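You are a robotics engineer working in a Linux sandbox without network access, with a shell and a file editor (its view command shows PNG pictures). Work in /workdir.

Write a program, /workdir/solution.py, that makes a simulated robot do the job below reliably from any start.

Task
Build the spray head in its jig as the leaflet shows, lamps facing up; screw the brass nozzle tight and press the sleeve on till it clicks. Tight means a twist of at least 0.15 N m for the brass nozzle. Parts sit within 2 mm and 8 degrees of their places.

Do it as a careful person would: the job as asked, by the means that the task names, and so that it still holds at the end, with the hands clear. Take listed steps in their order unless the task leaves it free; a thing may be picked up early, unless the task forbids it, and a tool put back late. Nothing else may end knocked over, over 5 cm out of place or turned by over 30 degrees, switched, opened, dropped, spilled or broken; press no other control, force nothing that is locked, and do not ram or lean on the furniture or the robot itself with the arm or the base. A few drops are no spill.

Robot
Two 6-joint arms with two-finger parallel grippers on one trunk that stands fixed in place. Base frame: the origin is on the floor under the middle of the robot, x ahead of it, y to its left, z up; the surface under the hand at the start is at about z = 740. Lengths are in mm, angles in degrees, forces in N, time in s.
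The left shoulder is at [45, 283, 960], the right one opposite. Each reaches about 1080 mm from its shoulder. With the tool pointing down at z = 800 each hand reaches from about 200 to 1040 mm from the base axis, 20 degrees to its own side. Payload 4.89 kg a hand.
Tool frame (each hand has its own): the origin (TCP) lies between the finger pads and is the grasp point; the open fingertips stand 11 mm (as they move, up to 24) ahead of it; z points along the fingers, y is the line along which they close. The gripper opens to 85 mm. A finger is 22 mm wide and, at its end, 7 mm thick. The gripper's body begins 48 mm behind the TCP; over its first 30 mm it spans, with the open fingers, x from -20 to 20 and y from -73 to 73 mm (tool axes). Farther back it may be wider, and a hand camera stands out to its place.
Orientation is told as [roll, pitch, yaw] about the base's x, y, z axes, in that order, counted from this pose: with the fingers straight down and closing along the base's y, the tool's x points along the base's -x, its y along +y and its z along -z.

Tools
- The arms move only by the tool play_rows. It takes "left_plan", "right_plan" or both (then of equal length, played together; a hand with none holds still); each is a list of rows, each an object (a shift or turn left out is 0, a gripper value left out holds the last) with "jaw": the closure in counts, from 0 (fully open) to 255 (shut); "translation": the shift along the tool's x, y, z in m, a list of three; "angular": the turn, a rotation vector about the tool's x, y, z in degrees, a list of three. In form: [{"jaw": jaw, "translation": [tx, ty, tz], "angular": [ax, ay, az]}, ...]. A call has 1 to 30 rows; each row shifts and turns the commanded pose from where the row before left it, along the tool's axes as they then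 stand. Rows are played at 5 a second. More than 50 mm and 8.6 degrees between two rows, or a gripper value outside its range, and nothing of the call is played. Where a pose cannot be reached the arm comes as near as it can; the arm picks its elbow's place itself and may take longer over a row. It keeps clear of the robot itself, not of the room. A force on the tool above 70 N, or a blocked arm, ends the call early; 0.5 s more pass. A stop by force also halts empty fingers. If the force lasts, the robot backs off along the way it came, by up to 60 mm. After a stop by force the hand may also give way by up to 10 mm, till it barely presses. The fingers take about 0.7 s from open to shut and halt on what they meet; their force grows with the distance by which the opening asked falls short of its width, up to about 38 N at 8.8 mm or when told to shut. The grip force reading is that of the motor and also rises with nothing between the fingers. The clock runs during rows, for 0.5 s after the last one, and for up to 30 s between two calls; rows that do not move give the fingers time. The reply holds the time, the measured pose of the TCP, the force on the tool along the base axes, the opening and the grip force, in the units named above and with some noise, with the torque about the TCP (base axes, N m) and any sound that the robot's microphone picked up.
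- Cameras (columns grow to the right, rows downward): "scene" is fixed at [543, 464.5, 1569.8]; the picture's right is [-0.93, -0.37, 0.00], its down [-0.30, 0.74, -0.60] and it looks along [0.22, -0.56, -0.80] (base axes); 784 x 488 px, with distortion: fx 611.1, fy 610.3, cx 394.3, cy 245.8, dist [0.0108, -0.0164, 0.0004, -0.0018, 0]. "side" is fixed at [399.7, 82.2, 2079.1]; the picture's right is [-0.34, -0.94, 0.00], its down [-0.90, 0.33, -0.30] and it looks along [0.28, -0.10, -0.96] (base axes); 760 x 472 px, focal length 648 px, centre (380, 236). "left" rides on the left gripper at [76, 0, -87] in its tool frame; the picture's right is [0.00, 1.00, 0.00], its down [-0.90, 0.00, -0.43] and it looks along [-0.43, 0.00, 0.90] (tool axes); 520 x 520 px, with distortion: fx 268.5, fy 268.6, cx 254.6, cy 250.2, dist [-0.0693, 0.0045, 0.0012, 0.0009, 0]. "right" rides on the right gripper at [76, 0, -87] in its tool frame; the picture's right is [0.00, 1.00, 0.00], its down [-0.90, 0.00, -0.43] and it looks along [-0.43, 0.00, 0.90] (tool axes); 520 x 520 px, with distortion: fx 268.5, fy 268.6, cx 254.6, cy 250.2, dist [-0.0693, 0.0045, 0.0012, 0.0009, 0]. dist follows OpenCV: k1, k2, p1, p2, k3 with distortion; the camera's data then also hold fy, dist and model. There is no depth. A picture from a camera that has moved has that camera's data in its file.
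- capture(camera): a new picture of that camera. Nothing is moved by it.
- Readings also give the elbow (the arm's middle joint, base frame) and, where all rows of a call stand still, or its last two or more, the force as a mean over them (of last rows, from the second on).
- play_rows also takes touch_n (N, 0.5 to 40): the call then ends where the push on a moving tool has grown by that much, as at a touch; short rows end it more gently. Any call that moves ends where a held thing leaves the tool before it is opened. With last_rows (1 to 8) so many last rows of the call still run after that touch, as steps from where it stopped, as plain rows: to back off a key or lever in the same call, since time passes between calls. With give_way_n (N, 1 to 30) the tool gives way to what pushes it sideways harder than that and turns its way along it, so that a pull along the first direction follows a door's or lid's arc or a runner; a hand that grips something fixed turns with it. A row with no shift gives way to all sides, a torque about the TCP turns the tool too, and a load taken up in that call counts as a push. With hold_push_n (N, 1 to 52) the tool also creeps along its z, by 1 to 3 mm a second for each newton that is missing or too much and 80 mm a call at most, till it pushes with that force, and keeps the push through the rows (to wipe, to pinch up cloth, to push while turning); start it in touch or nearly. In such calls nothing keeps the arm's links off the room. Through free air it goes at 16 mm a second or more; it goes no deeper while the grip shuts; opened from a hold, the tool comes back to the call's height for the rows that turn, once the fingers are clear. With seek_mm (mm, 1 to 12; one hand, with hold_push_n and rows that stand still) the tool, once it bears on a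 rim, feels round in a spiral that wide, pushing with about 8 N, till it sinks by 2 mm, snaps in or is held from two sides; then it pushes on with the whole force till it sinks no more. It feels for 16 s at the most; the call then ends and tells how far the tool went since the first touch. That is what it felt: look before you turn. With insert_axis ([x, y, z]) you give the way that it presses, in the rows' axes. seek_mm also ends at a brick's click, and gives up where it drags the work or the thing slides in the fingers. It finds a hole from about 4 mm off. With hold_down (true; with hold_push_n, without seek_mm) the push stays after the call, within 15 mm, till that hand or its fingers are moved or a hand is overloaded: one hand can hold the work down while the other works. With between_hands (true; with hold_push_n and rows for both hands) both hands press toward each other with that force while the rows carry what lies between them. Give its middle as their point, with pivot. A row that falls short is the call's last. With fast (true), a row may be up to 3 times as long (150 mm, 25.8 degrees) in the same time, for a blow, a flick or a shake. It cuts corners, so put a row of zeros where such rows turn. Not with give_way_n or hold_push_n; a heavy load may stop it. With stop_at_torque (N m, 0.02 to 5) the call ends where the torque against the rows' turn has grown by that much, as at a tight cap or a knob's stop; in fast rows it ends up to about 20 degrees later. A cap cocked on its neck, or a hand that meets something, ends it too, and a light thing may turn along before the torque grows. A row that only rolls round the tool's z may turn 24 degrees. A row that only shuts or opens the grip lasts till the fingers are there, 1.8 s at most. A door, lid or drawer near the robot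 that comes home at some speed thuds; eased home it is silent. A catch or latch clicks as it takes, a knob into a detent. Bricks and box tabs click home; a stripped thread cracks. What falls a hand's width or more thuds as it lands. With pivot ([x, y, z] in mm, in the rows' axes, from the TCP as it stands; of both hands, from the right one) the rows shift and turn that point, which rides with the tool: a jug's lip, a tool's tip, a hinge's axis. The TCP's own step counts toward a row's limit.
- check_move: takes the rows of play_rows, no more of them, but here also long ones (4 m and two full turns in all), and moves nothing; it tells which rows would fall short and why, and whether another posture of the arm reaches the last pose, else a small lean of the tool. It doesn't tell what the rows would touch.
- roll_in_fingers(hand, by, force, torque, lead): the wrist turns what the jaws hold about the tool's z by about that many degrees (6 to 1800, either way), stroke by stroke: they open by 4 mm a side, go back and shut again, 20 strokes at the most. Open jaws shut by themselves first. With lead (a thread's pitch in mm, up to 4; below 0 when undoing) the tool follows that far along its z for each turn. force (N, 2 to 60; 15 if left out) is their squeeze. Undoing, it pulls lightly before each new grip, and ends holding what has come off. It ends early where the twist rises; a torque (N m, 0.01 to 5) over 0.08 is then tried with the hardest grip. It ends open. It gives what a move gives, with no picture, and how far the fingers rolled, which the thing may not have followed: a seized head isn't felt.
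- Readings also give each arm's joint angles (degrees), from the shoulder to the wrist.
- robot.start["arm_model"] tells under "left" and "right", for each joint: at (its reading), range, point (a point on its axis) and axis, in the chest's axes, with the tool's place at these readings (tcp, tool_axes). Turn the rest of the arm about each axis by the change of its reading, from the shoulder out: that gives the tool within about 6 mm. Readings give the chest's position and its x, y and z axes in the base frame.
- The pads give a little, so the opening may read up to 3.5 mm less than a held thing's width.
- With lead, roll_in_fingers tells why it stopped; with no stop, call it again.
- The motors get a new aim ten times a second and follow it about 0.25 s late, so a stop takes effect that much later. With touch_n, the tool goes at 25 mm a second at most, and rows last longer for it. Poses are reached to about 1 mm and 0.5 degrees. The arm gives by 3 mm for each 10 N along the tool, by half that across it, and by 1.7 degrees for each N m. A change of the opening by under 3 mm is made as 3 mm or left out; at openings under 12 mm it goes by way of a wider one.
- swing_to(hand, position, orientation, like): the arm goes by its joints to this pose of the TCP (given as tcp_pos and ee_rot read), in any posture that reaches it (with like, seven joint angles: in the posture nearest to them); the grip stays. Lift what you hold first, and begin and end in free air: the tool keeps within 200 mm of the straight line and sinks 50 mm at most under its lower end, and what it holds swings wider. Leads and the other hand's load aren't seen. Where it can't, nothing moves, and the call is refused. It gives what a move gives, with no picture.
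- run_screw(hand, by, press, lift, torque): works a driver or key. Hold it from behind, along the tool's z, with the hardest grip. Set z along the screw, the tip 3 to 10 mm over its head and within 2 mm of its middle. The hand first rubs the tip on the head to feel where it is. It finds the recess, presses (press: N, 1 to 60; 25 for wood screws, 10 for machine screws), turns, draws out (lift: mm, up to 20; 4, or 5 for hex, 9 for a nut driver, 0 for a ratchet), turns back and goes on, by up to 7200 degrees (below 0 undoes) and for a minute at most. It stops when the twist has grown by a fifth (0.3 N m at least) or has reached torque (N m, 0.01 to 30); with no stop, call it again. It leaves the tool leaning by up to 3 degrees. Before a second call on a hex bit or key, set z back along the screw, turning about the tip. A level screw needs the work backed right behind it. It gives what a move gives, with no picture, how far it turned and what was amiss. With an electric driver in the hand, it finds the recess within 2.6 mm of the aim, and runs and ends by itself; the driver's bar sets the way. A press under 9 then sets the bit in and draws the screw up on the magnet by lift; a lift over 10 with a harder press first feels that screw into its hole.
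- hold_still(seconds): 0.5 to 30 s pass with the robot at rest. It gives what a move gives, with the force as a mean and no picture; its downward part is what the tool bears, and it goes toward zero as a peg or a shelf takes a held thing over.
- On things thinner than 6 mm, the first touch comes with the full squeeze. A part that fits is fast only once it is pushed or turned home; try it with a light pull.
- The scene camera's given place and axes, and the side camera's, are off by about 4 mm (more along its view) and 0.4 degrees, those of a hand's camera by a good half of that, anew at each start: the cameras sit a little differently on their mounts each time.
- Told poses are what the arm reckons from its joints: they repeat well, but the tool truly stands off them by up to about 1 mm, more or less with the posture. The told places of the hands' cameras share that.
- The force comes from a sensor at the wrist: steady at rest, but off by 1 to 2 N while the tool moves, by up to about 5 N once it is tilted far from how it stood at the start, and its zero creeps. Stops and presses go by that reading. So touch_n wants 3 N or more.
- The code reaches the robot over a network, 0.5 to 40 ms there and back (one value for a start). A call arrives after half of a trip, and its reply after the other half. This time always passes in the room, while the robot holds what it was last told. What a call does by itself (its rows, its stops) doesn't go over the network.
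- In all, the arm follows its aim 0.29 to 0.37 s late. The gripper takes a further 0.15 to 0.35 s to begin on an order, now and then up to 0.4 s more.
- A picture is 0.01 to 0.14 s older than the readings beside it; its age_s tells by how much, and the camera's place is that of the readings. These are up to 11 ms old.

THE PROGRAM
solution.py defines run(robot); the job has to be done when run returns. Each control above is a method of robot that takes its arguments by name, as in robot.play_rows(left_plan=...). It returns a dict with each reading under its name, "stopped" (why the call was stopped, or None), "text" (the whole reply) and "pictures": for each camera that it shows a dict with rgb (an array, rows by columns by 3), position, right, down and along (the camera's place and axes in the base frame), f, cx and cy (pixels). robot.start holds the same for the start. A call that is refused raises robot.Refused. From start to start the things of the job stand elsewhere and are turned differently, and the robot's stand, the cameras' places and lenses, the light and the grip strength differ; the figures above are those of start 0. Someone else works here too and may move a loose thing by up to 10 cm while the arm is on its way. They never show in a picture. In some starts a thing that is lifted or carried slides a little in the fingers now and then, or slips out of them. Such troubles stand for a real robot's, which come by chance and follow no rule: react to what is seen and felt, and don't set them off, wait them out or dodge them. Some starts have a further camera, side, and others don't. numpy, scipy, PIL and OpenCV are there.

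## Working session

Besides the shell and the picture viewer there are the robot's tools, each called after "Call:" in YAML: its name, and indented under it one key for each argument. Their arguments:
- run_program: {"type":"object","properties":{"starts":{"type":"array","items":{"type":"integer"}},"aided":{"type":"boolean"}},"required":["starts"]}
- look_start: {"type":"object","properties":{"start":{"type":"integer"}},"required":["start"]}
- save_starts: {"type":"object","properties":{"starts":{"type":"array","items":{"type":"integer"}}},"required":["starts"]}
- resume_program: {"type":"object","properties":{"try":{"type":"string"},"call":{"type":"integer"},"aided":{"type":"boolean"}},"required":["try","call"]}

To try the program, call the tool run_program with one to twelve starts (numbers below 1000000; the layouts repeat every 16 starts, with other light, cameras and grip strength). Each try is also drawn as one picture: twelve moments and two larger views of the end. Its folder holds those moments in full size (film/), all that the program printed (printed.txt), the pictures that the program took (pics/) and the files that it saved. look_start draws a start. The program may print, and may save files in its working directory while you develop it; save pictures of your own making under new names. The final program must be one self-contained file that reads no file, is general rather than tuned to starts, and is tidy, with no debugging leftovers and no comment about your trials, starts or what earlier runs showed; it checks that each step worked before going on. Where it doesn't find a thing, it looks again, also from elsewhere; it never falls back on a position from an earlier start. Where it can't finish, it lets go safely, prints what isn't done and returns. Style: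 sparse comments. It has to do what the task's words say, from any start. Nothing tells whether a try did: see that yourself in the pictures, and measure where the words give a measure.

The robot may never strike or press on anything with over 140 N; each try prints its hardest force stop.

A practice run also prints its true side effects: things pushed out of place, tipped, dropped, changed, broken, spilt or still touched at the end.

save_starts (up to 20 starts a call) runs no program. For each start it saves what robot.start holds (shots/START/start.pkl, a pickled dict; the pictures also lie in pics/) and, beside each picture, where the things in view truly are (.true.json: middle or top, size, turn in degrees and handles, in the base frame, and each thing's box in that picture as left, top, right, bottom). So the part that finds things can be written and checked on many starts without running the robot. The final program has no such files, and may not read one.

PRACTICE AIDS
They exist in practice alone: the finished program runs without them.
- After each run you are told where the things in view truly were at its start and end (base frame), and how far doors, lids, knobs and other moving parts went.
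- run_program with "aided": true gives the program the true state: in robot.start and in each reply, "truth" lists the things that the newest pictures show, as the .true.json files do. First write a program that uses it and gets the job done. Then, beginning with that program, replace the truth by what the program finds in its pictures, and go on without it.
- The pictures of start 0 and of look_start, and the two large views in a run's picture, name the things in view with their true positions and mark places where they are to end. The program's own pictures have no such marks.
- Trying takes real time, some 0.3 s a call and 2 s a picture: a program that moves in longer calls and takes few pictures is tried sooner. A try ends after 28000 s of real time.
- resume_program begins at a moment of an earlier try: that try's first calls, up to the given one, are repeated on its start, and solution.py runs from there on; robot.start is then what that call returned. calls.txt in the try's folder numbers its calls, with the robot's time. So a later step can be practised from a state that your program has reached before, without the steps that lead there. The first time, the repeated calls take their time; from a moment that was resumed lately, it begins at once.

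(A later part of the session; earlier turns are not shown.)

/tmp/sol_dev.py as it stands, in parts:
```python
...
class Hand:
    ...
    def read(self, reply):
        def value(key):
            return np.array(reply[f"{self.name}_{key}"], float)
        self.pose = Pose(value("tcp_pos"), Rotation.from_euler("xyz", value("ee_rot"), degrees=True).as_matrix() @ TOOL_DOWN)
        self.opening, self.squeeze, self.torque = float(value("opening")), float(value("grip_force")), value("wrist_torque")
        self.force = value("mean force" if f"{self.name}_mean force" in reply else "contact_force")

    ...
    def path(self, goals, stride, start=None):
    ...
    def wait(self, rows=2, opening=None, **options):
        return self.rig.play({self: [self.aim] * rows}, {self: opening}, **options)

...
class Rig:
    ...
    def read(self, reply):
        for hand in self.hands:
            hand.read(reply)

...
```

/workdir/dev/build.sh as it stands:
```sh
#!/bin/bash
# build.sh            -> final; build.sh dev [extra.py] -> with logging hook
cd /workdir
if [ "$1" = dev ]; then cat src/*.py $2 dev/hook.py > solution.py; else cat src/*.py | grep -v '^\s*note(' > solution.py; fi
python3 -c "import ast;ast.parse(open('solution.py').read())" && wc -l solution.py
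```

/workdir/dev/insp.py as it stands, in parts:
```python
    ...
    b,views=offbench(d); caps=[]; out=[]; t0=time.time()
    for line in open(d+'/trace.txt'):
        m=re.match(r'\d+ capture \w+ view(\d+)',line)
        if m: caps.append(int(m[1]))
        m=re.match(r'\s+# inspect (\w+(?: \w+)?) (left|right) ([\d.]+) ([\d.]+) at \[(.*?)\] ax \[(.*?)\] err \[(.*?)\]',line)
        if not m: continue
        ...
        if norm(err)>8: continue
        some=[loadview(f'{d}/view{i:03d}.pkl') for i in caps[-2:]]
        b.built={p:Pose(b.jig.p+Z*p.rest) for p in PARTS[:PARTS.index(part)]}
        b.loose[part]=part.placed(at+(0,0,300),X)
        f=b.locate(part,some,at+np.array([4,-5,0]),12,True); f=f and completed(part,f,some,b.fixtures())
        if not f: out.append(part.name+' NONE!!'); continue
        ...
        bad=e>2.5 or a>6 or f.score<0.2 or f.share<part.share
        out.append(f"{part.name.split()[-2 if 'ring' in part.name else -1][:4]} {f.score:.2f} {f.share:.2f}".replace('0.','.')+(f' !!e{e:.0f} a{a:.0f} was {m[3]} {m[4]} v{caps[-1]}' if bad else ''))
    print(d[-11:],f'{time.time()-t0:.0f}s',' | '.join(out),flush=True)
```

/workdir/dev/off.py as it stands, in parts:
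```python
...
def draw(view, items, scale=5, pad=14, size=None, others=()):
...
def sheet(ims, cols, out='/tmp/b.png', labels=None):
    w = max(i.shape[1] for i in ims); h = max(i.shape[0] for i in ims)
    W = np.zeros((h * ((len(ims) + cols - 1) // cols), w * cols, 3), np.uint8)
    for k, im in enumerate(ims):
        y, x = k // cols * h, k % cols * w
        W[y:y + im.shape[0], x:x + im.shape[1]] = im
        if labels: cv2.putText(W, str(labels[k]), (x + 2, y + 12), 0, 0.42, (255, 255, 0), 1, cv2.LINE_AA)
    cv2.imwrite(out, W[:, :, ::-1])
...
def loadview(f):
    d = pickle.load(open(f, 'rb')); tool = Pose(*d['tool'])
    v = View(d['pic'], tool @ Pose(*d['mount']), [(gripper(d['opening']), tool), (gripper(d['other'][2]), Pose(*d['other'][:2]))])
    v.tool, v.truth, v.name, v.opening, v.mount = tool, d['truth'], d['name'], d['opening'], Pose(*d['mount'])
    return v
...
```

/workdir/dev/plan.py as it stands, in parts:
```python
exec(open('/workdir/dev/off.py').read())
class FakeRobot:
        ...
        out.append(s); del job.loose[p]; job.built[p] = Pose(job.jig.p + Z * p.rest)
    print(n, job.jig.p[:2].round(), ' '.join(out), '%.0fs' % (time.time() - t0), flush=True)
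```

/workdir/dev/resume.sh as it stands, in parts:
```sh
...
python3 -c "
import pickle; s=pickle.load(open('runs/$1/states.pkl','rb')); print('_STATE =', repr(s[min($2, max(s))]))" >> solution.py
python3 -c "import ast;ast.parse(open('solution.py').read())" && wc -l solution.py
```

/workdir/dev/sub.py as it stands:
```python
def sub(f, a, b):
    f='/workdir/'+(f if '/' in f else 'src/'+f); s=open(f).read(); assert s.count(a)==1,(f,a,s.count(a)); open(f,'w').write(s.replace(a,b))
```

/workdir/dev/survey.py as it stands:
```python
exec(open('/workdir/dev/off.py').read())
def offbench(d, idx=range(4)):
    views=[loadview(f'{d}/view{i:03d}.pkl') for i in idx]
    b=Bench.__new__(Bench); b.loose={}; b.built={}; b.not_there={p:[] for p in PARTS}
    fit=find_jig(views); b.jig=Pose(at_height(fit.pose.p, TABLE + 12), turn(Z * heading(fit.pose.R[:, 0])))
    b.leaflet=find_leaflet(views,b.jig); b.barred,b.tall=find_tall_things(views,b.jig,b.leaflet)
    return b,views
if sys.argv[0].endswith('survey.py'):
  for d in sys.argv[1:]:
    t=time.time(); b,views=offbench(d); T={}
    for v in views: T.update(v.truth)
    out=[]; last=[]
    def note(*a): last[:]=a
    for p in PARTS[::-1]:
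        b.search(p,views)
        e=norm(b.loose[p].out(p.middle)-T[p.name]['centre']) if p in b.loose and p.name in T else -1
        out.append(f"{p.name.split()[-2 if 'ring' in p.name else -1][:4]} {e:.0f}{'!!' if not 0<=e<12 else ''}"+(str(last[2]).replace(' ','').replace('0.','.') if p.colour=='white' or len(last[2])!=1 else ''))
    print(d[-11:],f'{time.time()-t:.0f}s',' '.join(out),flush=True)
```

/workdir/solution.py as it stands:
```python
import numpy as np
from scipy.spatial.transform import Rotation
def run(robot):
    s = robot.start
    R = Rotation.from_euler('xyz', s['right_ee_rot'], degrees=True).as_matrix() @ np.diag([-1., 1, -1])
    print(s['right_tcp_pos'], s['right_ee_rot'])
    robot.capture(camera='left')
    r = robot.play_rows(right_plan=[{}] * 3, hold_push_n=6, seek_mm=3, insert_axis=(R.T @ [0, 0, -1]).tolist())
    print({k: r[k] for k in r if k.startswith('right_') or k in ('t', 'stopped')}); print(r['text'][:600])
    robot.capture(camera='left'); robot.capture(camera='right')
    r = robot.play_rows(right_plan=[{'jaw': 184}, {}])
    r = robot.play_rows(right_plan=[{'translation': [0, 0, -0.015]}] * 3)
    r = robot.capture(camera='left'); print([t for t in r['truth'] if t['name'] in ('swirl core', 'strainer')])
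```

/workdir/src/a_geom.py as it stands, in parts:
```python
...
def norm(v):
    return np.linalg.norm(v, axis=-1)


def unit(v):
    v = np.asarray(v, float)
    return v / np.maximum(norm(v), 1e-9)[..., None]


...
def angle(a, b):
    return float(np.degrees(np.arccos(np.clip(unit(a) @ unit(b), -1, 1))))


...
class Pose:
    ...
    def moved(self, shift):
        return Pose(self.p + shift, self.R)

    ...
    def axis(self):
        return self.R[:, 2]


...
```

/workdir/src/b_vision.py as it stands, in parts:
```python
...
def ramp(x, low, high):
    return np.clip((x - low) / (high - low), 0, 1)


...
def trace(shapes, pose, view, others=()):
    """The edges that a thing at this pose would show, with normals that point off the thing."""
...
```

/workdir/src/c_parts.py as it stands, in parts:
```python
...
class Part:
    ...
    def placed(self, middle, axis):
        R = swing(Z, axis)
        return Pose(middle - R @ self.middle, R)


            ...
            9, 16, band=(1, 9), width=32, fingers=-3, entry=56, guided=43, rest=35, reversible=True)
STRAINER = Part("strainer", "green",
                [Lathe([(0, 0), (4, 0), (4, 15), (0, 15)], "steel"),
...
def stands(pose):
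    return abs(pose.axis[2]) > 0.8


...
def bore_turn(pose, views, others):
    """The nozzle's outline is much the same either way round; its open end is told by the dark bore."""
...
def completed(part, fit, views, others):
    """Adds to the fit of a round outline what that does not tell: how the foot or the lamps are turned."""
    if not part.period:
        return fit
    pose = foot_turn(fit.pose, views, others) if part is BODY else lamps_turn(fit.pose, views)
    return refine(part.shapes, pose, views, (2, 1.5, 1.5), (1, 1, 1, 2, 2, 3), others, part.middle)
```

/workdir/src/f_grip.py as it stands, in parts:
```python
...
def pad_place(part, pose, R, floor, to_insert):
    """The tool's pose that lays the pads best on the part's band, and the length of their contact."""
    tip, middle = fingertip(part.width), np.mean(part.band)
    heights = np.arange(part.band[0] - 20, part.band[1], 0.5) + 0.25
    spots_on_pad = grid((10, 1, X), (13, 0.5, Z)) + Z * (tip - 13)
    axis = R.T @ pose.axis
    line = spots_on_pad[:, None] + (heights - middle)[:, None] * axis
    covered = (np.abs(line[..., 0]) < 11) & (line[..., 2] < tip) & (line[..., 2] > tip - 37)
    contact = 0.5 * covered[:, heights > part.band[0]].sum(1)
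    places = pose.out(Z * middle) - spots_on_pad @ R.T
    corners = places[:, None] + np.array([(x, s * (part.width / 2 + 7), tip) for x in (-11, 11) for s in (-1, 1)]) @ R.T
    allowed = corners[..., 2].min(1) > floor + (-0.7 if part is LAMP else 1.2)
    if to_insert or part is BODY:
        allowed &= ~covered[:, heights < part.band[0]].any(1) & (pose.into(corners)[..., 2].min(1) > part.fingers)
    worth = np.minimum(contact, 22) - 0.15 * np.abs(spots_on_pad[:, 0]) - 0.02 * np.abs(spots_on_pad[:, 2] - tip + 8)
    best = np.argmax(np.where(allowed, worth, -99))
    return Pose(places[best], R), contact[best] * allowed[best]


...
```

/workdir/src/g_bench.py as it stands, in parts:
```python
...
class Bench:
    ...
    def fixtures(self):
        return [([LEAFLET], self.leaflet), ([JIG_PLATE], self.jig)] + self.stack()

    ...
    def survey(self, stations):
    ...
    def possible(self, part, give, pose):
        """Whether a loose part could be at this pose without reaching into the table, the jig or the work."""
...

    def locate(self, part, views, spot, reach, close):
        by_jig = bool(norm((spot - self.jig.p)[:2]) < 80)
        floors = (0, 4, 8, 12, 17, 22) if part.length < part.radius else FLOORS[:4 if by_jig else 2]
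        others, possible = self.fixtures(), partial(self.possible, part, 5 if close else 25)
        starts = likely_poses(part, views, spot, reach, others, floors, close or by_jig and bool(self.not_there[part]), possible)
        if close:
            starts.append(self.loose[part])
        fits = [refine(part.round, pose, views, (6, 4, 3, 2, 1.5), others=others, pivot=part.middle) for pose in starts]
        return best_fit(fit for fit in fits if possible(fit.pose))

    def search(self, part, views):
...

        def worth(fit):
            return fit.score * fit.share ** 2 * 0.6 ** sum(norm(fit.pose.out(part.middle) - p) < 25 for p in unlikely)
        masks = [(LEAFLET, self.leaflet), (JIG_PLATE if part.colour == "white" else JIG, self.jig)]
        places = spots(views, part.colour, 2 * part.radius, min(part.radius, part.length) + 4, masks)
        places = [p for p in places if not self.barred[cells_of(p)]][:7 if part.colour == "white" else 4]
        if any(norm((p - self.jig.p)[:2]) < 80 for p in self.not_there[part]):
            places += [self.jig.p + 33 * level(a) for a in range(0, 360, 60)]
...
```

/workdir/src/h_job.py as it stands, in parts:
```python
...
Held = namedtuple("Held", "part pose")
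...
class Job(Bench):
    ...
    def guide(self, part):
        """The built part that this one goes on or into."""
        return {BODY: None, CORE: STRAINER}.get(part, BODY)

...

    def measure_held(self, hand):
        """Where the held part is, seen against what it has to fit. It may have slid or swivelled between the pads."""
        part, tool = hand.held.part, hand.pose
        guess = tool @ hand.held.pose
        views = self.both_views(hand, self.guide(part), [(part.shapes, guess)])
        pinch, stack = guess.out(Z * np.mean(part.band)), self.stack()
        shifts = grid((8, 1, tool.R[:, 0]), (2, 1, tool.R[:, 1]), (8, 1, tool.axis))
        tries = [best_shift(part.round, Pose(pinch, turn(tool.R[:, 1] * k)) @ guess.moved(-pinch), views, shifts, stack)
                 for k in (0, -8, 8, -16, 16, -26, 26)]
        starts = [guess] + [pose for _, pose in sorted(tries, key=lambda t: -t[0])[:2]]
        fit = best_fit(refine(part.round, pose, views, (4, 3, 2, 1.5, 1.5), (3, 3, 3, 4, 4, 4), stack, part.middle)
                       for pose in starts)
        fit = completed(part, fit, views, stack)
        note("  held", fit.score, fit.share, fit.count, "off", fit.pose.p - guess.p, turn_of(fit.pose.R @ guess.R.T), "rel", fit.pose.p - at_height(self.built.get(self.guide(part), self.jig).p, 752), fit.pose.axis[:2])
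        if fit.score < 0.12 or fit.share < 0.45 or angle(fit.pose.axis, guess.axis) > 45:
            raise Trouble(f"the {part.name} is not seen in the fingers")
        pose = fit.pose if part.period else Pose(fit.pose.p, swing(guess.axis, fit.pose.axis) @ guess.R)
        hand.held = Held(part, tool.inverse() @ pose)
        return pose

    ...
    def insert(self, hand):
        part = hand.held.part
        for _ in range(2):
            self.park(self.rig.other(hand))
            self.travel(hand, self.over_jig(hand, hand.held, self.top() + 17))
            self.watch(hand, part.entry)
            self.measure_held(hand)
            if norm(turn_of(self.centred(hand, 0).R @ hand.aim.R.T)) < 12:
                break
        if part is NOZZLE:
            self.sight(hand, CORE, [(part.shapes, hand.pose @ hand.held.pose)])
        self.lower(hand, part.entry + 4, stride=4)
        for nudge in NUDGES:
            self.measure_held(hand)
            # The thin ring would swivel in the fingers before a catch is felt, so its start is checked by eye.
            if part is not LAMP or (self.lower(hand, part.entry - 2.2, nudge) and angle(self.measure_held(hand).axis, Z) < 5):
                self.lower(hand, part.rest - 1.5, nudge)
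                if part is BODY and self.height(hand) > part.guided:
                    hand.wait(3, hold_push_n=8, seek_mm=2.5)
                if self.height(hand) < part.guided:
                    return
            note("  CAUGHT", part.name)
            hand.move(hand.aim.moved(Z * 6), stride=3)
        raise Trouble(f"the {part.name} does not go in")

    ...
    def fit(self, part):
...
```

View /tmp/b.png

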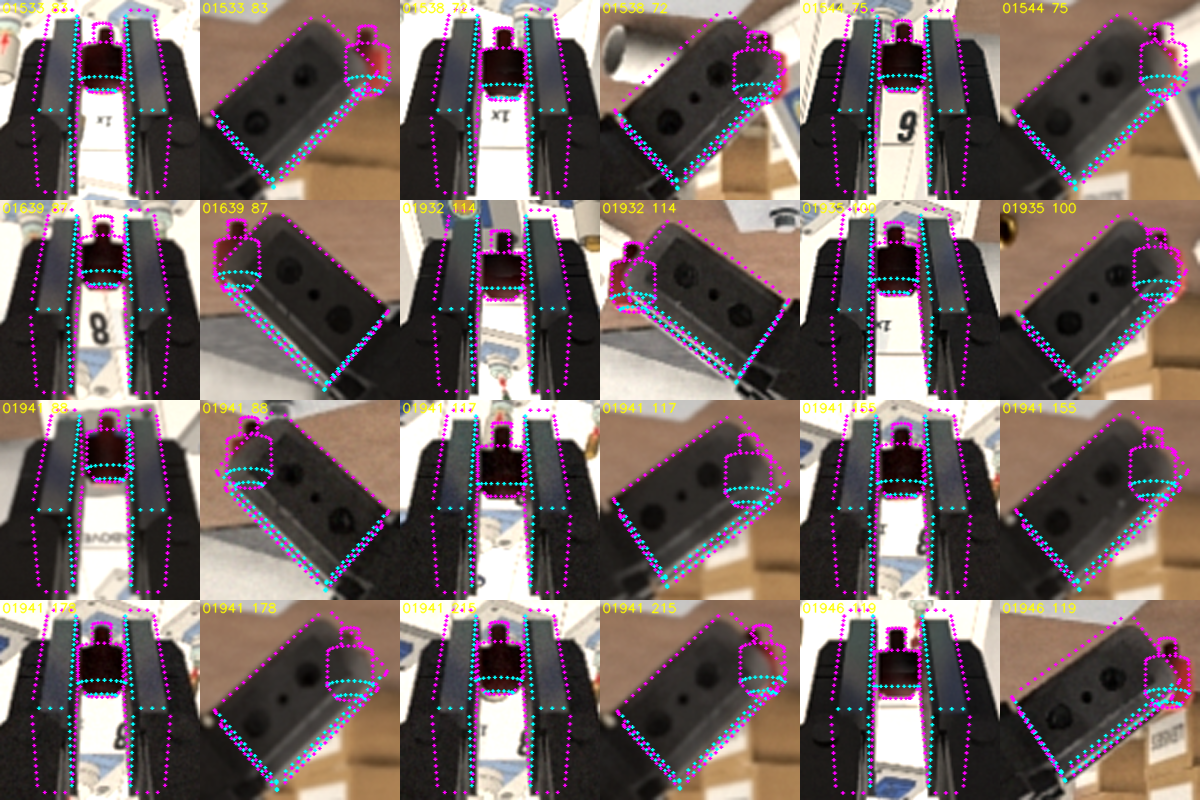

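```bash
cd /workdir; python3 - <<'E'
exec(open('dev/sub.py').read())
sub('h_job.py','''        starts = [guess] + [pose for _, pose in sorted(tries, key=lambda t: -t[0])[:2]]
''','''        deeper = unit(guess.axis * (guess.axis @ tool.axis) - tool.axis)
        starts = [guess.moved(k * deeper) for k in (0, 2, 4, 6)] + [pose for _, pose in sorted(tries, key=lambda t: -t[0])[:2]]
''')
E
cat > dev/held.py <<'E'
exec(open('/workdir/dev/off.py').read())
import re, types
P={p.name:p for p in PARTS}
def cases(d):
    S=pickle.load(open(d+'/states.pkl','rb')); caps=[]
    for line in open(d+'/trace.txt'):
        m=re.match(r'(\d+) capture \w+ view(\d+)',line)
        if m: caps.append((int(m[1]),int(m[2])))
        if '#   held' in line:
            s=S[caps[-2][0]-1]; k=[h['held'] is not None and h['held'] is not False for h in s['hands']].index(True)
            yield d,s,k,[c[1] for c in caps[-2:]],line
def replay(d,s,k,idx):
    j=Job.__new__(Job); j.jig=Pose(*s['jig']); j.built={P[n]:Pose(*v) for n,v in s['built'].items()}
    own,w=[loadview(f'{d}/view{i:03d}.pkl') for i in idx]; own.index,w.index=idx
    name,pose=s['hands'][k]['held']
    hand=types.SimpleNamespace(held=Held(P[name],Pose(*pose)),pose=own.tool,look=lambda:own)
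    j.rig=types.SimpleNamespace(other=lambda h:types.SimpleNamespace(look=lambda:w))
    return j,hand,own,w
if sys.argv[0].endswith('held.py'):
  name=sys.argv[1]; last=[]
  def note(*a): last[:]=a
  for d in sys.argv[2:]:
    if not os.path.exists(d+'/states.pkl'): continue
    prev=-9
    for d,s,k,idx,line in cases(d):
        first=idx[0]-prev>2; prev=idx[0]
        if s['hands'][k]['held'][0]!=name or not first: continue
        j,hand,own,w=replay(d,s,k,idx); part=P[name]
        if angle(own.tool.axis,-Z)<20: continue
        try: pose=j.measure_held(hand)
        except Trouble as e: print(d[5:],idx,e); continue
        g=j.guide(part); T=own.truth
        rel=pose.out(part.middle)-j.built[g].out(g.middle); true=np.array(T[name]['centre'])-T[g.name]['centre']
        print(d[5:],idx[0],'was',line[11:24],'now %.2f %.2f %d'%tuple(last[1:4]),'off',last[5].round(1),'err',(rel-true).round(1))
E
OMP_NUM_THREADS=1 python3 dev/held.py "swirl core" runs/01[2-9]_*
```

```text
013_start16 56 was  0.3 0.66 50  now 0.31 0.67 46 off [-3.  -0.6  1.5] err [ 3.   0.5 -1.1]
015_start33 83 was  0.32 0.89 70 now 0.32 0.91 70 off [ 1.7  2.6 -1.8] err [-0.7 -0.1  0.2]
015_start38 72 was  0.39 0.85 54 now 0.40 0.83 53 off [-1.1  0.4  0.6] err [-0.3  0.1 -0.4]
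015_start44 75 was  0.42 0.9 52  now 0.43 0.90 51 off [-2.1 -0.1 -0.7] err [-0.  -0.8 -0.2]
016_start39 87 was  0.43 0.92 65 now 0.43 0.97 66 off [ 1.6 -0.1 -1.9] err [-0.2 -0.5  0.3]
019_start32 114 was  0.42 0.86 71 now 0.42 0.86 71 off [0.4 1.4 0.8] err [ 0.4  1.  -0.3]
019_start35 100 was  0.44 0.87 61 now 0.44 0.87 61 off [-0.5 -0.3  0.2] err [-0.6 -0.2 -0.6]
019_start41 88 was  0.34 0.86 57 now 0.32 0.82 51 off [ 0.7  0.4 -2.3] err [-0.6  0.2  0.6]
019_start41 117 was  0.26 0.67 48 now 0.27 0.74 43 off [-2.7 -0.4  0.6] err [ 0.9  0.  -0.1]
019_start41 155 was  0.27 0.49 68 now 0.28 0.51 65 off [-0.3  0.2 -0.5] err [ 3.1  0.5 -0.5]
019_start41 178 was  0.27 0.49 68 now 0.27 0.51 67 off [ 1.5  0.9 -0.2] err [ 3.8  0.7 -1.1]
019_start41 215 was  0.43 0.9 62  now 0.43 0.90 62 off [ 0.1 -0.6 -1.3] err [-0.3 -0.7 -0.4]
019_start46 119 was  0.32 0.85 62 now 0.31 0.84 62 off [-1.4 -0.7  1.4] err [-0.6  0.1 -0.1]
```

```bash
cd /workdir; cat > /tmp/t4.py <<'E'
exec(open('/workdir/dev/held.py').read())
_r=refine; ims=[]
for d,i in (('runs/019_start41',155),('runs/019_start41',178),('runs/013_start16',56)):
    c=[c for c in cases(d) if c[3][0]==i][0]; j,hand,own,w=replay(*c[:4]); F=[]
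    def refine(shapes,pose,views,*a,**k):
        f=_r(shapes,pose,views,*a,**k)
        if len(views)==2: F.append((pose,f,views))
        return f
    j.measure_held(hand); T=own.truth; true=j.built[STRAINER].out(STRAINER.middle)+np.array(T['swirl core']['centre'])-T['strainer']['centre']
    for p,f,views in F: print(i,(p.out(CORE.middle)-true).round(1),(f.pose.out(CORE.middle)-true).round(1),'%.2f %.2f %d'%f[1:])
    for pose in (best_fit(f for _,f,_ in F).pose,CORE.placed(true,Z)):
        for v in views:
            ims.append(draw(v,[(CORE.shapes,pose),(CORE.shapes,CORE.placed(true,Z).moved(Z*900))],size=300,pad=14)[::-1,::-1].copy() if len(trace(CORE.shapes,pose,v).point) else np.zeros((300,300,3),np.uint8))
sheet(ims,4)
E
OMP_NUM_THREADS=1 python3 /tmp/t4.py
```

```text
155 [ 3.1 -0.   0.1] [ 4.2  0.9 -0.7] 0.27 0.50 68
155 [ 1.2 -0.7  0.1] [ 3.7  0.7 -0.6] 0.28 0.51 65
155 [-0.7 -1.4  0.1] [ 3.4  0.6 -0.5] 0.28 0.51 65
155 [-2.5 -2.1  0.1] [ 3.1  0.5 -0.5] 0.28 0.51 65
155 [10.7  2.8 -1.8] [ 8.4  2.8 -1.7] 0.24 0.47 80
155 [11.  3. -2.] [ 6.4  2.1 -1.5] 0.23 0.46 74
178 [ 1.9 -0.4 -0.9] [ 4.6  1.  -1.2] 0.27 0.49 68
178 [ 0.  -1.1 -0.9] [ 3.8  0.7 -1.1] 0.27 0.51 67
178 [-1.9 -1.8 -0.9] [ 4.5  1.  -1.2] 0.26 0.47 70
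178 [-3.7 -2.5 -0.9] [ 3.8  0.7 -1.1] 0.26 0.48 69
178 [10.1  2.7 -2. ] [ 9.3  3.2 -2.2] 0.22 0.47 79
178 [ 9.5  2.5 -2.2] [ 5.9  1.5 -1.5] 0.26 0.47 72
56 [ 5.6  1.  -2.5] [ 4.3  0.9 -1.3] 0.28 0.64 53
56 [ 3.7  0.3 -2.6] [ 3.5  0.6 -1.2] 0.31 0.68 47
56 [ 1.9 -0.4 -2.6] [ 3.   0.5 -1.1] 0.31 0.67 46
56 [-0.  -1.  -2.6] [ 2.7  0.4 -1.1] 0.31 0.67 46
56 [14.6  4.2 -3. ] [10.6  3.1 -2.2] 0.17 0.43 68
56 [15.   4.3 -3.1] [ 7.5  2.  -1.9] 0.19 0.48 61
```

View /tmp/b.png

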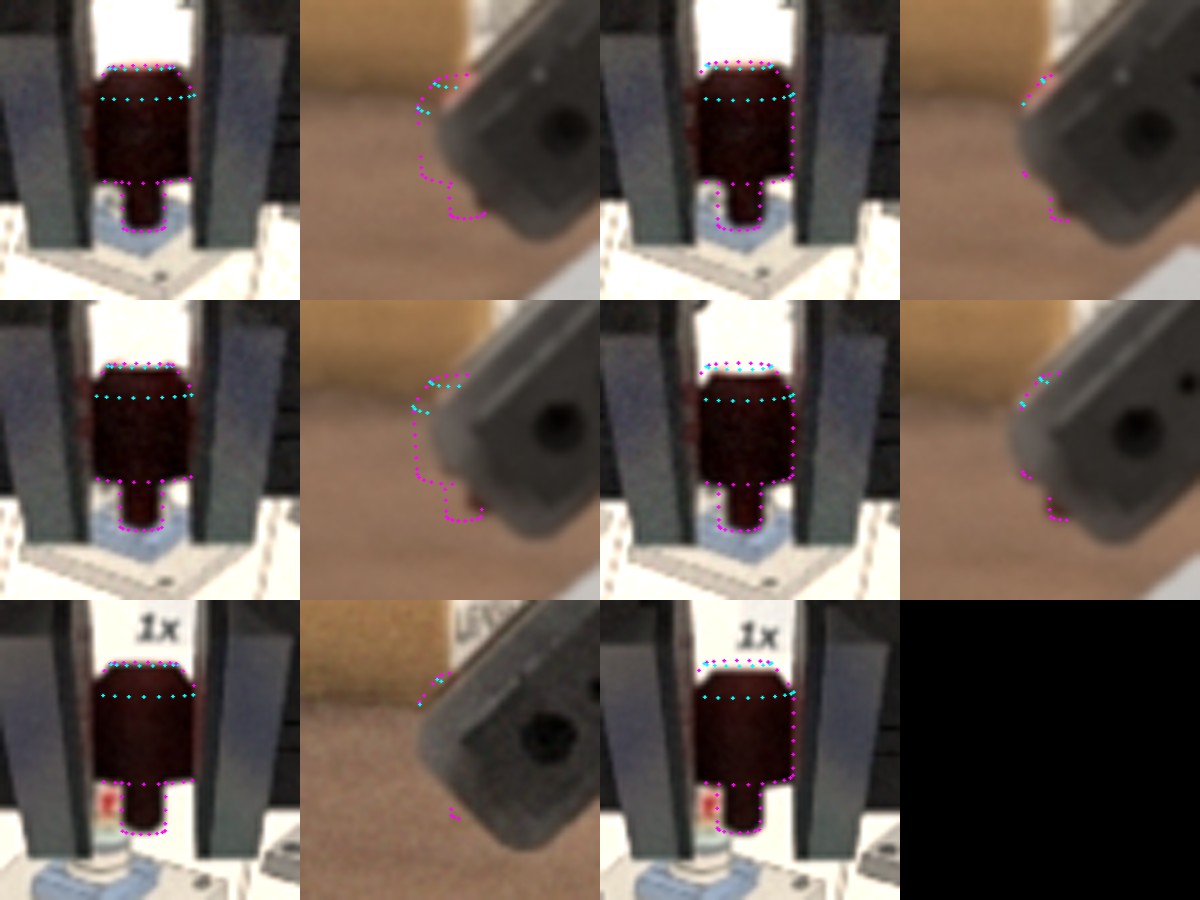

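```bash
cd /workdir; python3 - <<'E'
exec(open('dev/sub.py').read())
sub('h_job.py','''        deeper = unit(guess.axis * (guess.axis @ tool.axis) - tool.axis)
        starts = [guess.moved(k * deeper) for k in (0, 2, 4, 6)] + [pose for _, pose in sorted(tries, key=lambda t: -t[0])[:2]]
''','''        starts = [guess] + [pose for _, pose in sorted(tries, key=lambda t: -t[0])[:2]]
''')
import re,glob,os,collections
D=collections.defaultdict(list)
for d in sorted(glob.glob('runs/01[2-9]_*')):
    if not os.path.exists(d+'/trace.txt'): continue
    part=None; k=0
    for line in open(d+'/trace.txt'):
        m=re.match(r'\s+# inspect (\w+(?: \w+)?) (left|right)',line)
        if m: part=m[1]; k=0
        m=re.match(r'\s+#   held ([\d.]+) ([\d.]+)',line)
        if m:
            if k<2: D[part,k].append(float(m[2]))
            k+=1
for k in sorted(D): print(k,len(D[k]),sorted(D[k])[:14])
E
grep -n "#" runs/019_start46/trace.txt | grep -B12 -A3 -m1 "CAUGHT swirl" | cut -c1-160;  grep -n "#" runs/019_start32/trace.txt | grep -B14 -A3 -m1 "CAUGHT lens" | cut -c1-160
```

```text
('brass nozzle', 0) 24 [0.73, 0.76, 0.78, 0.79, 0.79, 0.8, 0.8, 0.81, 0.81, 0.82, 0.83, 0.83, 0.85, 0.86]
('brass nozzle', 1) 23 [0.76, 0.78, 0.78, 0.78, 0.8, 0.81, 0.82, 0.83, 0.84, 0.84, 0.85, 0.85, 0.86, 0.87]
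('head body', 0) 29 [0.71, 0.77, 0.77, 0.79, 0.79, 0.8, 0.86, 0.86, 0.86, 0.87, 0.88, 0.89, 0.91, 0.91]
('head body', 1) 29 [0.76, 0.8, 0.81, 0.81, 0.82, 0.86, 0.88, 0.88, 0.89, 0.89, 0.89, 0.9, 0.91, 0.91]
('head sleeve', 0) 21 [0.61, 0.62, 0.63, 0.65, 0.67, 0.68, 0.68, 0.7, 0.76, 0.77, 0.78, 0.78, 0.79, 0.79]
('head sleeve', 1) 20 [0.72, 0.73, 0.74, 0.77, 0.77, 0.79, 0.79, 0.81, 0.82, 0.82, 0.82, 0.82, 0.83, 0.83]
('lamp ring', 0) 27 [0.83, 0.83, 0.83, 0.84, 0.86, 0.86, 0.87, 0.87, 0.87, 0.87, 0.88, 0.88, 0.88, 0.89]
('lamp ring', 1) 27 [0.77, 0.79, 0.81, 0.82, 0.85, 0.86, 0.86, 0.86, 0.86, 0.86, 0.87, 0.87, 0.87, 0.87]
('lens ring', 0) 29 [0.71, 0.75, 0.83, 0.83, 0.83, 0.84, 0.85, 0.85, 0.85, 0.86, 0.87, 0.87, 0.88, 0.88]
('lens ring', 1) 29 [0.7, 0.76, 0.79, 0.8, 0.82, 0.82, 0.83, 0.84, 0.85, 0.85, 0.86, 0.87, 0.87, 0.87]
('strainer', 0) 30 [0.33, 0.8, 0.85, 0.87, 0.87, 0.89, 0.89, 0.91, 0.91, 0.92, 0.92, 0.93, 0.93, 0.94]
('strainer', 1) 29 [0.68, 0.7, 0.77, 0.79, 0.8, 0.8, 0.81, 0.81, 0.81, 0.83, 0.83, 0.84, 0.84, 0.85]
('swirl core', 0) 34 [0.49, 0.49, 0.66, 0.67, 0.78, 0.85, 0.85, 0.86, 0.86, 0.87, 0.89, 0.9, 0.9, 0.9]
('swirl core', 1) 34 [0.51, 0.54, 0.68, 0.71, 0.73, 0.73, 0.76, 0.78, 0.83, 0.87, 0.88, 0.89, 0.9, 0.9]
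462:   # inspect swirl core right 0.48 0.96 at [ 716. -107.  747.] ax [-0.04 -0.01  1.  ] err [-1.4  0.5 -2.3] 14.89
463:   # grip 3.64
467:   # pregrasp right 3.64 35 0.46 1.0 [ 0.91 -0.09  0.  ] at [ 717. -107.  747.] ax [-0.04 -0.01  1.  ] err [-0.5  0.4 -2.3]
470:   # gripped 11.6 41.3 0.86
475:   #   sight 96 0.45 1.0 45 [-1.03 -0.16  1.89]
477:   #   sight 97 0.39 0.97 34 [1.68 0.16 0.46]
478:   #   held 0.3 0.9 29 off [-1.19 -0.13  2.44] [-0.85 -0.13 -0.07] rel [-1.47 -0.12 85.55] [-0.    0.01]
480:   #   lowered 70 69.45 0.5 False
482:   #   sight 98 0.37 0.96 27 [-0.58  0.1   0.69]
484:   #   sight 99 0.4 0.97 36 [ 1.97 -0.05  0.47]
485:   #   held 0.21 0.68 34 off [ 0.82 -0.27 -1.95] [-1.49  2.29 -0.03] rel [ 1.3 -0.6 67.5] [0.04 0.03]
487:   #   lowered 58.5 63.35 0.5 True
488:   #   CAUGHT swirl core
491:   #   sight 100 0.37 0.96 26 [-0.36 -0.62  1.08]
493:   #   sight 101 0.41 1.0 34 [1.9  0.13 0.4 ]
494:   #   held 0.22 0.72 32 off [-1.14 -0.48  1.14] [-1.33 -0.11  0.02] rel [-1.5  -0.2  71.09] [0.   0.03]
169:   #   sight 32 0.35 0.69 96 [-0.2  -0.26  0.38]
170:   #   on work lens ring 0.09 0.23 124 [ 1.81 -0.78 41.  ] [0.   0.01] [789.0, 827.0] 46 -124.0
171:   #   on work lens ring 0.41 0.87 159 [-0.03  2.43 52.48] [-0.05  0.65] [789.0, 827.0] 46 -124.0
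172:   # grip 6.0
176:   # pregrasp right 6.0 35 0.52 0.97 [ 0.69 -0.69  0.  ] at [834.  -2. 808.] ax [-0.05  0.65  0.75] err [ 0.6 -0.6 -0.1]
179:   # gripped 31.5 39.1 -0.44
184:   #   sight 34 0.44 0.87 110 [ 0.13 -0.33  0.34]
186:   #   sight 35 0.51 0.97 114 [-0.5  -0.03  0.2 ]
187:   #   held 0.48 0.95 79 off [ 1.5  -3.12 -0.78] [-3.53  7.66 -0.05] rel [ 1.12 -2.95 72.7 ] [0.13 0.07]
189:   #   lowered 60 60.07 0.4 False
191:   #   sight 36 0.43 0.9 110 [-0.43 -0.06  0.15]
193:   #   sight 37 0.43 0.91 82 [-0.8   1.05  1.2 ]
194:   #   held 0.54 0.93 84 off [-0.2  -0.29  0.02] [-0.53 -0.06  0.11] rel [ 0.24  0.31 60.09] [-0.    0.01]
196:   #   lowered 33.5 55.15 0.6 True
197:   #   CAUGHT lens ring
200:   #   sight 38 0.43 0.95 109 [0.05 0.16 0.19]
202:   #   sight 39 0.43 0.84 85 [-1.25  1.07  1.33]
203:   #   held 0.54 0.92 83 off [0.09 0.46 0.14] [-0.08  0.   -0.03] rel [ 0.23 -0.07 61.06] [-0. -0.]
```

```bash
cd /workdir; python3 - <<'E'
exec(open('dev/sub.py').read())
sub('g_bench.py','''        return best_fit(fit for fit in fits if possible(fit.pose))
''','''
        def worth(fit):
            gap = np.abs(fit.pose.out(part.skin)[:, 2].min() - TABLE - 1 - np.array(floors)).min()
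            return fit.score * np.sqrt(fit.share) * (1 - 0.25 * close * ramp(gap, 1.5, 3))
        return max((fit for fit in fits if possible(fit.pose)), key=worth, default=None)
''')
sub('g_bench.py','''    def locate(self, part, views, spot, reach, close):
''','''    def locate(self, part, views, spot, reach, close):
        """The best fit of a loose part near a spot. Close views also tell whether that pose rests on something."""
''')
sub('f_grip.py','floor + (-0.7 if part is LAMP else 1.2)','floor + {LAMP: -0.7, CORE: 2.4}.get(part, 1.2)')
sub('h_job.py','def measure_held(self, hand):','def measure_held(self, hand, share=0.45):')
sub('h_job.py','fit.share < 0.45 or','fit.share < share or')
sub('h_job.py','is not seen in the fingers','is not clearly seen in the fingers')
sub('h_job.py','''            self.measure_held(hand)
            if norm(turn_of''','''            # Deep between slanting fingers, the small core cannot be placed well enough.
            self.measure_held(hand, 0.72 if part is CORE and angle(hand.aim.axis, -Z) > 30 else 0.45)
            if norm(turn_of''')
sub('h_job.py','hand.wait(3, hold_push_n=8, seek_mm=2.5)','hand.wait(3, hold_push_n=8, seek_mm=2.5, insert_axis=(-Z @ hand.aim.R).tolist())')
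E
cat > /tmp/t5.py <<'E'
exec(open('/workdir/dev/survey.py').read().split("if sys.argv")[0])
import re
for d in sorted(glob.glob('runs/01[5-9]_*')):
    if not os.path.exists(d+'/trace.txt'): continue
    caps=[]; b=None
    for line in open(d+'/trace.txt'):
        m=re.match(r'\d+ capture \w+ view(\d+)',line)
        if m: caps.append(int(m[1]))
        m=re.match(r'\s+# inspect (swirl core) (left|right) ([\d.]+) ([\d.]+) at \[(.*?)\] ax \[(.*?)\] err \[(.*?)\]',line)
        if not m: continue
        part=CORE; at,ax,err=(np.array(m[k].split(),float) for k in (5,6,7))
        if norm(err)>8: continue
        b=b or offbench(d)[0]
        some=[loadview(f'{d}/view{i:03d}.pkl') for i in caps[-2:]]; b.loose[part]=part.placed(at,unit(ax))
        f=b.locate(part,some,at,12,True); t=some[1].truth[part.name]
        print(d[5:],t['tilt'],'was %.0f'%angle(ax,Z),'now %.0f'%angle(f.pose.axis,Z),'%.2f %.2f'%f[1:3],(f.pose.out(part.middle)-t['centre']).round(1), '!!' if abs(angle(f.pose.axis,Z)-t['tilt'])>25 else '', end=' ; ' )
E
OMP_NUM_THREADS=1 python3 /tmp/t5.py
```

```text
015_start21 0 was 5 now 4 0.48 0.99 [-0.8 -0.   1.2]  ; 015_start21 0 was 5 now 5 0.48 1.00 [-0.5  0.1  0.7]  ; 015_start33 0 was 3 now 3 0.47 1.00 [-0.5 -0.3  1.7]  ; 015_start33 90 was 96 now 95 0.40 0.92 [ 0.2 -0.4  1.3]  ; 015_start38 0 was 2 now 3 0.50 1.00 [-0.8 -0.2  1.1]  ; 015_start38 180 was 3 now 175 0.47 0.94 [-0.1  0.4 -0.4]  ; 015_start38 180 was 177 now 177 0.46 0.97 [ 0.4 -0.3  0. ]  ; 015_start38 90 was 89 now 90 0.44 0.87 [-0.1 -0.3  0.7]  ; 015_start44 0 was 2 now 2 0.48 1.00 [-1.5  0.6  1.7]  ; 015_start44 90 was 86 now 87 0.40 0.91 [-2.   0.8  1.2]  ; 015_start44 90 was 89 now 90 0.39 0.94 [-2.1  0.2  0.8]  ; 016_start35 0 was 3 now 3 0.50 1.00 [0.6 0.  2.4]  ; 016_start35 90 was 88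 now 88 0.49 0.91 [0.2 0.1 1.9]  ; 016_start39 0 was 2 now 2 0.47 1.00 [ 0.1 -0.2  1.1]  ; 016_start39 90 was 89 now 89 0.44 0.97 [-0.3 -0.3  1.5]  ; 016_start39 90 was 88 now 123 0.38 0.87 [-1.7 -0.6  2.7] !! ; 018_start28 0 was 2 now 2 0.51 1.00 [0.2 1.  0.3]  ; 018_start43 0 was 3 now 3 0.61 1.00 [0.  0.3 1.1]  ; 018_start49 0 was 2 now 2 0.50 1.00 [-0.3  0.2  1.3]  ; 018_start52 0 was 2 now 2 0.61 1.00 [-1.8  0.3 -1. ]  ; 019_start32 90 was 84 now 85 0.49 0.98 [-0.8 -0.3  0.4]  ; 019_start32 90 was 89 now 89 0.49 0.91 [ 0.2 -0.1  0.7]  ; 019_start32 90 was 87 now 87 0.48 0.97 [-0.5  0.   0.9]  ; 019_start32 90 was 86 now 86 0.49 0.94 [-0.2  0.1  1.3]  ; 019_start32 90 was 88 now 88 0.44 0.95 [-0.5  1.4  0.8]  ; 019_start35 0 was 4 now 4 0.41 1.00 [ 2.4 -0.6 -0.4]  ; 019_start35 180 was 4 now 178 0.45 0.97 [0.8 0.6 1.4]  ; 019_start35 90 was 89 now 89 0.42 0.95 [0.8 0.2 1.3]  ; 019_start41 0 was 3 now 2 0.50 1.00 [ 0.1 -0.1  0.3]  ; 019_start41 90 was 38 now 81 0.39 0.97 [-0.   0.2  1. ]  ; 019_start41 90 was 86 now 87 0.44 1.00 [ 0.3 -0.2  0.7]  ; 019_start41 90 was 89 now 89 0.40 0.91 [-0.3 -0.6  1.3]  ; 019_start41 90 was 88 now 88 0.47 0.94 [-0.2  0.7  0.6]  ; 019_start41 90 was 89 now 90 0.43 0.90 [-0.3 -0.   0.3]  ; 019_start41 90 was 91 now 90 0.47 0.99 [-0.6  0.6  1.1]  ; 019_start41 180 was 4 now 175 0.43 0.91 [-0.5 -0.   0.4]  ; 019_start41 90 was 86 now 86 0.44 0.96 [0.5 0.1 0.2]  ; 019_start46 0 was 3 now 3 0.53 1.00 [-1.4  1.5  0.5]  ; 019_start46 180 was 2 now 177 0.45 0.91 [-1.4  0.5  0.2]  ; 019_start46 90 was 89 now 90 0.45 0.94 [-1.6 -0.4  0.9]  ; 
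```

```bash
cd /workdir; python3 - <<'E'
exec(open('dev/sub.py').read())
sub('g_bench.py','''            return fit.score * np.sqrt(fit.share) * (1 - 0.25 * close * ramp(gap, 1.5, 3))
''','''            slanting = 0.45 < abs(fit.pose.axis[2]) < 0.93
            return fit.score * np.sqrt(fit.share) * (1 - 0.25 * close * ramp(gap, 1.5, 3)) * (1 - 0.12 * slanting)
''')
sub('dev/insp.py',"f=f and completed(part,f,some,b.fixtures())","f=refine(part.round,bore_turn(f.pose,some,b.fixtures()),some,others=b.fixtures(),pivot=part.middle) if f and part is NOZZLE else f; f=f and completed(part,f,some,b.fixtures())")
sub('dev/insp.py',"""        out.append(f"{part.name.split()""","""        out.append('.' if not bad else f"{part.name.split()""")
sub('dev/insp.py',"' | '.join(out)","' '.join(out)")
sub('dev/insp.py',"v{caps[-1]}'","v{caps[-1]} now tilt {angle(f.pose.axis,Z):.0f} true {some[1].truth[part.name][\"tilt\"]}'")
E
sed -i 's/\["tilt"\]/[TILT]/; s/^import re/import re; TILT="tilt"/' dev/insp.py
export OMP_NUM_THREADS=1; time (ls -d runs/015_* runs/018_* runs/019_* runs/016_start39 runs/013_start27| xargs -P2 -n1 python3 dev/insp.py)
```

```text
013_start27 31s . . . . . . . . .
015_start21 61s . . . . . . . . . . stra .26 .69 !!e2 a12 was 0.21 0.64 v65 now tilt 83 true 81 . . . . . . .
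015_start33 51s . . . . . . . . . . . nozz .35 .91 !!e5 a177 was 0.35 0.84 v90 now tilt 91 true 90 . . .
015_start38 66s . . . . . . . . . core .47 .94 !!e3 a178 was 0.47 0.98 v64 now tilt 175 true 180 . . . . . . slee .45 .93 !!e1 a9 was 0.31 0.71 v101 now tilt 89 true 89 slee .33 .90 !!e1 a8 was 0.33 0.76 v103 now tilt 89 true 89 .
015_start44 63s . . . . . . . . . . . . . . . . slee .57 1.00 !!e4 a76 was 0.21 0.43 v104 now tilt 0 true 0 .
018_start28 25s . . . . . . .
016_start39 49s . . . . . . . . . . . . . .
018_start49 31s . . . . . . .
018_start43 34s . . . . . . . .
018_start52 29s . lamp .15 .40 !!e4 a89 was 0.43 0.82 v14 now tilt 87 true 0 . . . . .
019_start32 62s . . . . . . . . . . . . . . .
019_start35 56s . . . . . lamp .55 .92 !!e6 a16 was 0.2 0.43 v34 now tilt 1 true 0 . . . . . . . . .
019_start41 103s . . . . . . . . core .39 .95 !!e4 a97 was 0.4 0.94 v72 now tilt 84 true 90 . . . . . . . . . core .43 .92 !!e2 a179 was 0.47 0.94 v197 now tilt 175 true 180 . . .
019_start46 76s . . . . . . . . . . . . . core .45 .91 !!e2 a179 was 0.48 0.96 v94 now tilt 177 true 180 . . .
real	6m35.210s
user	12m55.424s
sys	0m4.525s
```

```bash
cd /workdir; cat > /tmp/t2.py <<'E'
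exec(open('/workdir/dev/survey.py').read().split("if sys.argv")[0])
d='runs/018_start52'; b,views=offbench(d); part=LAMP
some=[loadview(f'{d}/view{i:03d}.pkl') for i in (13,14)]; T=some[1].truth[part.name]; print(T)
at=np.array(T['centre'],float); b.loose[part]=part.placed(at+(0,0,300),X)
_r=refine; F=[]
def refine(shapes,pose,*a,**k):
    f=_r(shapes,pose,*a,**k); F.append(f); print('  from',pose.out(part.middle).round(),pose.axis.round(2),'->',f.pose.out(part.middle).round(),f.pose.axis.round(2),round(f.score,2),round(f.share,2),b.possible(part,5,f.pose)); return f
for o in ((3,-5,0),(0,0,0)): f=b.locate(part,some,at+o,12,True)
sheet([draw(v,[(part.shapes,q.pose)],size=300) for q in (F[0],f) for v in some],4)
E
OMP_NUM_THREADS=1 python3 /tmp/t2.py
```

```text
{'name': 'lamp ring', 'centre': [758.0, 211.0, 760.0], 'size': [32.0, 32.0, 4.0], 'yaw': -70.0, 'tilt': 0, 'foot_top_z': [758.0, 762.0]}
  from [757. 211. 764.] [0. 0. 1.] -> [758. 211. 761.] [ 0.01 -0.01  1.  ] 0.13 0.48 True
  from [757. 211. 765.] [-0.42  0.    0.91] -> [757. 211. 764.] [-0.45  0.05  0.89] 0.21 0.5 True
  from [754. 211. 767.] [-0.85  0.    0.53] -> [756. 211. 764.] [-0.65  0.07  0.75] 0.19 0.49 True
  from [754. 210. 764.] [0.97 0.26 0.  ] -> [755. 210. 763.] [ 0.92  0.38 -0.07] 0.21 0.54 True
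  from [757. 211. 765.] [-0.21  0.37  0.91] -> [757. 211. 764.] [-0.23  0.17  0.96] 0.22 0.47 True
  from [754. 213. 764.] [ 0.87 -0.5   0.  ] -> [756. 212. 762.] [ 0.84 -0.54 -0.07] 0.21 0.56 True
  from [752. 207. 756.] [0.64 0.   0.77] -> [751. 207. 758.] [ 0.64 -0.02  0.77] 0.17 0.41 True
  from [ 758.  211. 1060.] [1. 0. 0.] -> [ 758.  211. 1060.] [1. 0. 0.] 0.0 0.0 True
  from [757. 211. 764.] [0. 0. 1.] -> [757. 211. 762.] [ 0. -0.  1.] 0.3 0.73 True
  from [757. 211. 765.] [-0.42  0.    0.91] -> [757. 211. 764.] [-0.42 -0.02  0.91] 0.21 0.52 True
  from [754. 211. 767.] [-0.85  0.    0.53] -> [757. 211. 763.] [-0.79  0.04  0.61] 0.2 0.46 True
  from [751. 207. 756.] [0.64 0.   0.77] -> [751. 207. 758.] [ 0.64 -0.01  0.76] 0.18 0.45 True
  from [759. 210. 760.] [-0.21  0.37  0.91] -> [757. 211. 761.] [ 0.   -0.01  1.  ] 0.3 0.72 True
  from [754. 212. 764.] [ 0.87 -0.5   0.  ] -> [756. 211. 762.] [ 0.84 -0.53 -0.06] 0.2 0.53 True
  from [757. 210. 765.] [-0.21 -0.37  0.91] -> [757. 211. 764.] [-0.26 -0.13  0.96] 0.22 0.51 True
  from [ 758.  211. 1060.] [1. 0. 0.] -> [ 758.  211. 1060.] [1. 0. 0.] 0.0 0.0 True
```

View /tmp/b.png

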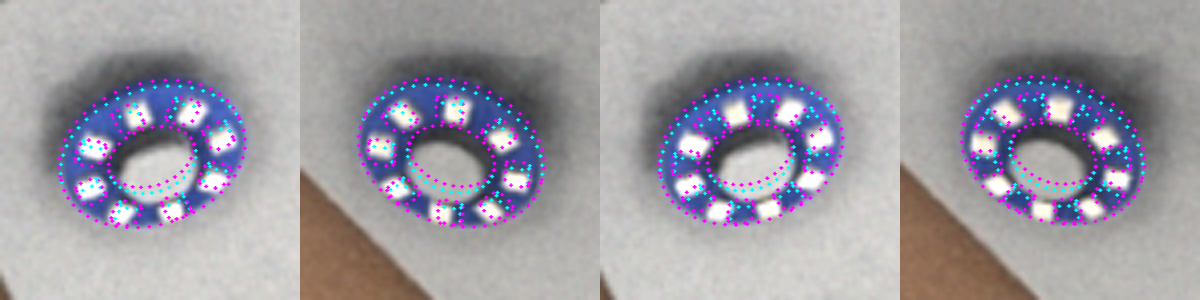

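```bash
cd /workdir; python3 - <<'E'
exec(open('dev/sub.py').read())
sub('g_bench.py','''        fits = [refine(part.round, pose, views, (6, 4, 3, 2, 1.5), others=others, pivot=part.middle) for pose in starts]
''','''        fits = [refine(part.round, pose, views, windows, others=others, pivot=part.middle)
                for pose in starts for windows in [(6, 4, 3, 2, 1.5), (3, 2.5, 2, 1.5)][:1 + int(stands(pose))]]
''')
E
export OMP_NUM_THREADS=1; python3 /tmp/t2.py | head -4;  time (ls -d runs/018_* runs/013_start2[02] runs/012_start1[03] | xargs -P2 -n4 python3 dev/survey.py); dev/build.sh; grep -n "note\|_truth\|_err\|\.index" solution.py
```

```text
{'name': 'lamp ring', 'centre': [758.0, 211.0, 760.0], 'size': [32.0, 32.0, 4.0], 'yaw': -70.0, 'tilt': 0, 'foot_top_z': [758.0, 762.0]}
  from [757. 211. 764.] [0. 0. 1.] -> [758. 211. 761.] [ 0.01 -0.01  1.  ] 0.13 0.48 True
  from [757. 211. 764.] [0. 0. 1.] -> [757. 211. 761.] [-0.01 -0.    1.  ] 0.31 0.71 True
  from [757. 211. 765.] [-0.42  0.    0.91] -> [757. 211. 764.] [-0.45  0.05  0.89] 0.21 0.5 True
012_start10 31s slee 1[(.62,1.0)] nozz 2 core 1 stra 1 lens 1 lamp 1 body 1[(.52,.94)]
018_start28 47s slee 2[(.51,.97)] nozz 0 core 0 stra 4 lens 1 lamp 1 body 1[(.42,.83)]
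012_start13 38s slee 2[(.6,.98)] nozz 2 core 2 stra 2 lens 2 lamp 3 body 3[(.5,.97)]
018_start43 28s slee 1[(.66,1.0)] nozz 4 core 8 stra 1 lens 1 lamp 3 body 17!![(.57,.97)]
018_start49 23s slee 1[(.64,.96)] nozz 2 core 1 stra 3 lens 2 lamp 2 body 0[(.51,.93)]
013_start20 34s slee 1[(.52,.96)] nozz 1 core 2 stra 3[(.26,.72),(.26,.74)] lens 3[(.28,.52),(.45,.58),(.36,1.0)] lamp 3 body 2[(.46,.93)]
013_start22 26s slee 2[(.67,.99)] nozz 1 core 1 stra 3 lens 3 lamp 3 body 3[(.43,.88)]
018_start52 34s slee 1[(.63,.99)] nozz 2 core 2 stra 0 lens 5 lamp 5 body 1[(.52,.89)]
1586 solution.py
real	2m13.106s
user	4m18.197s
sys	0m1.241s
```

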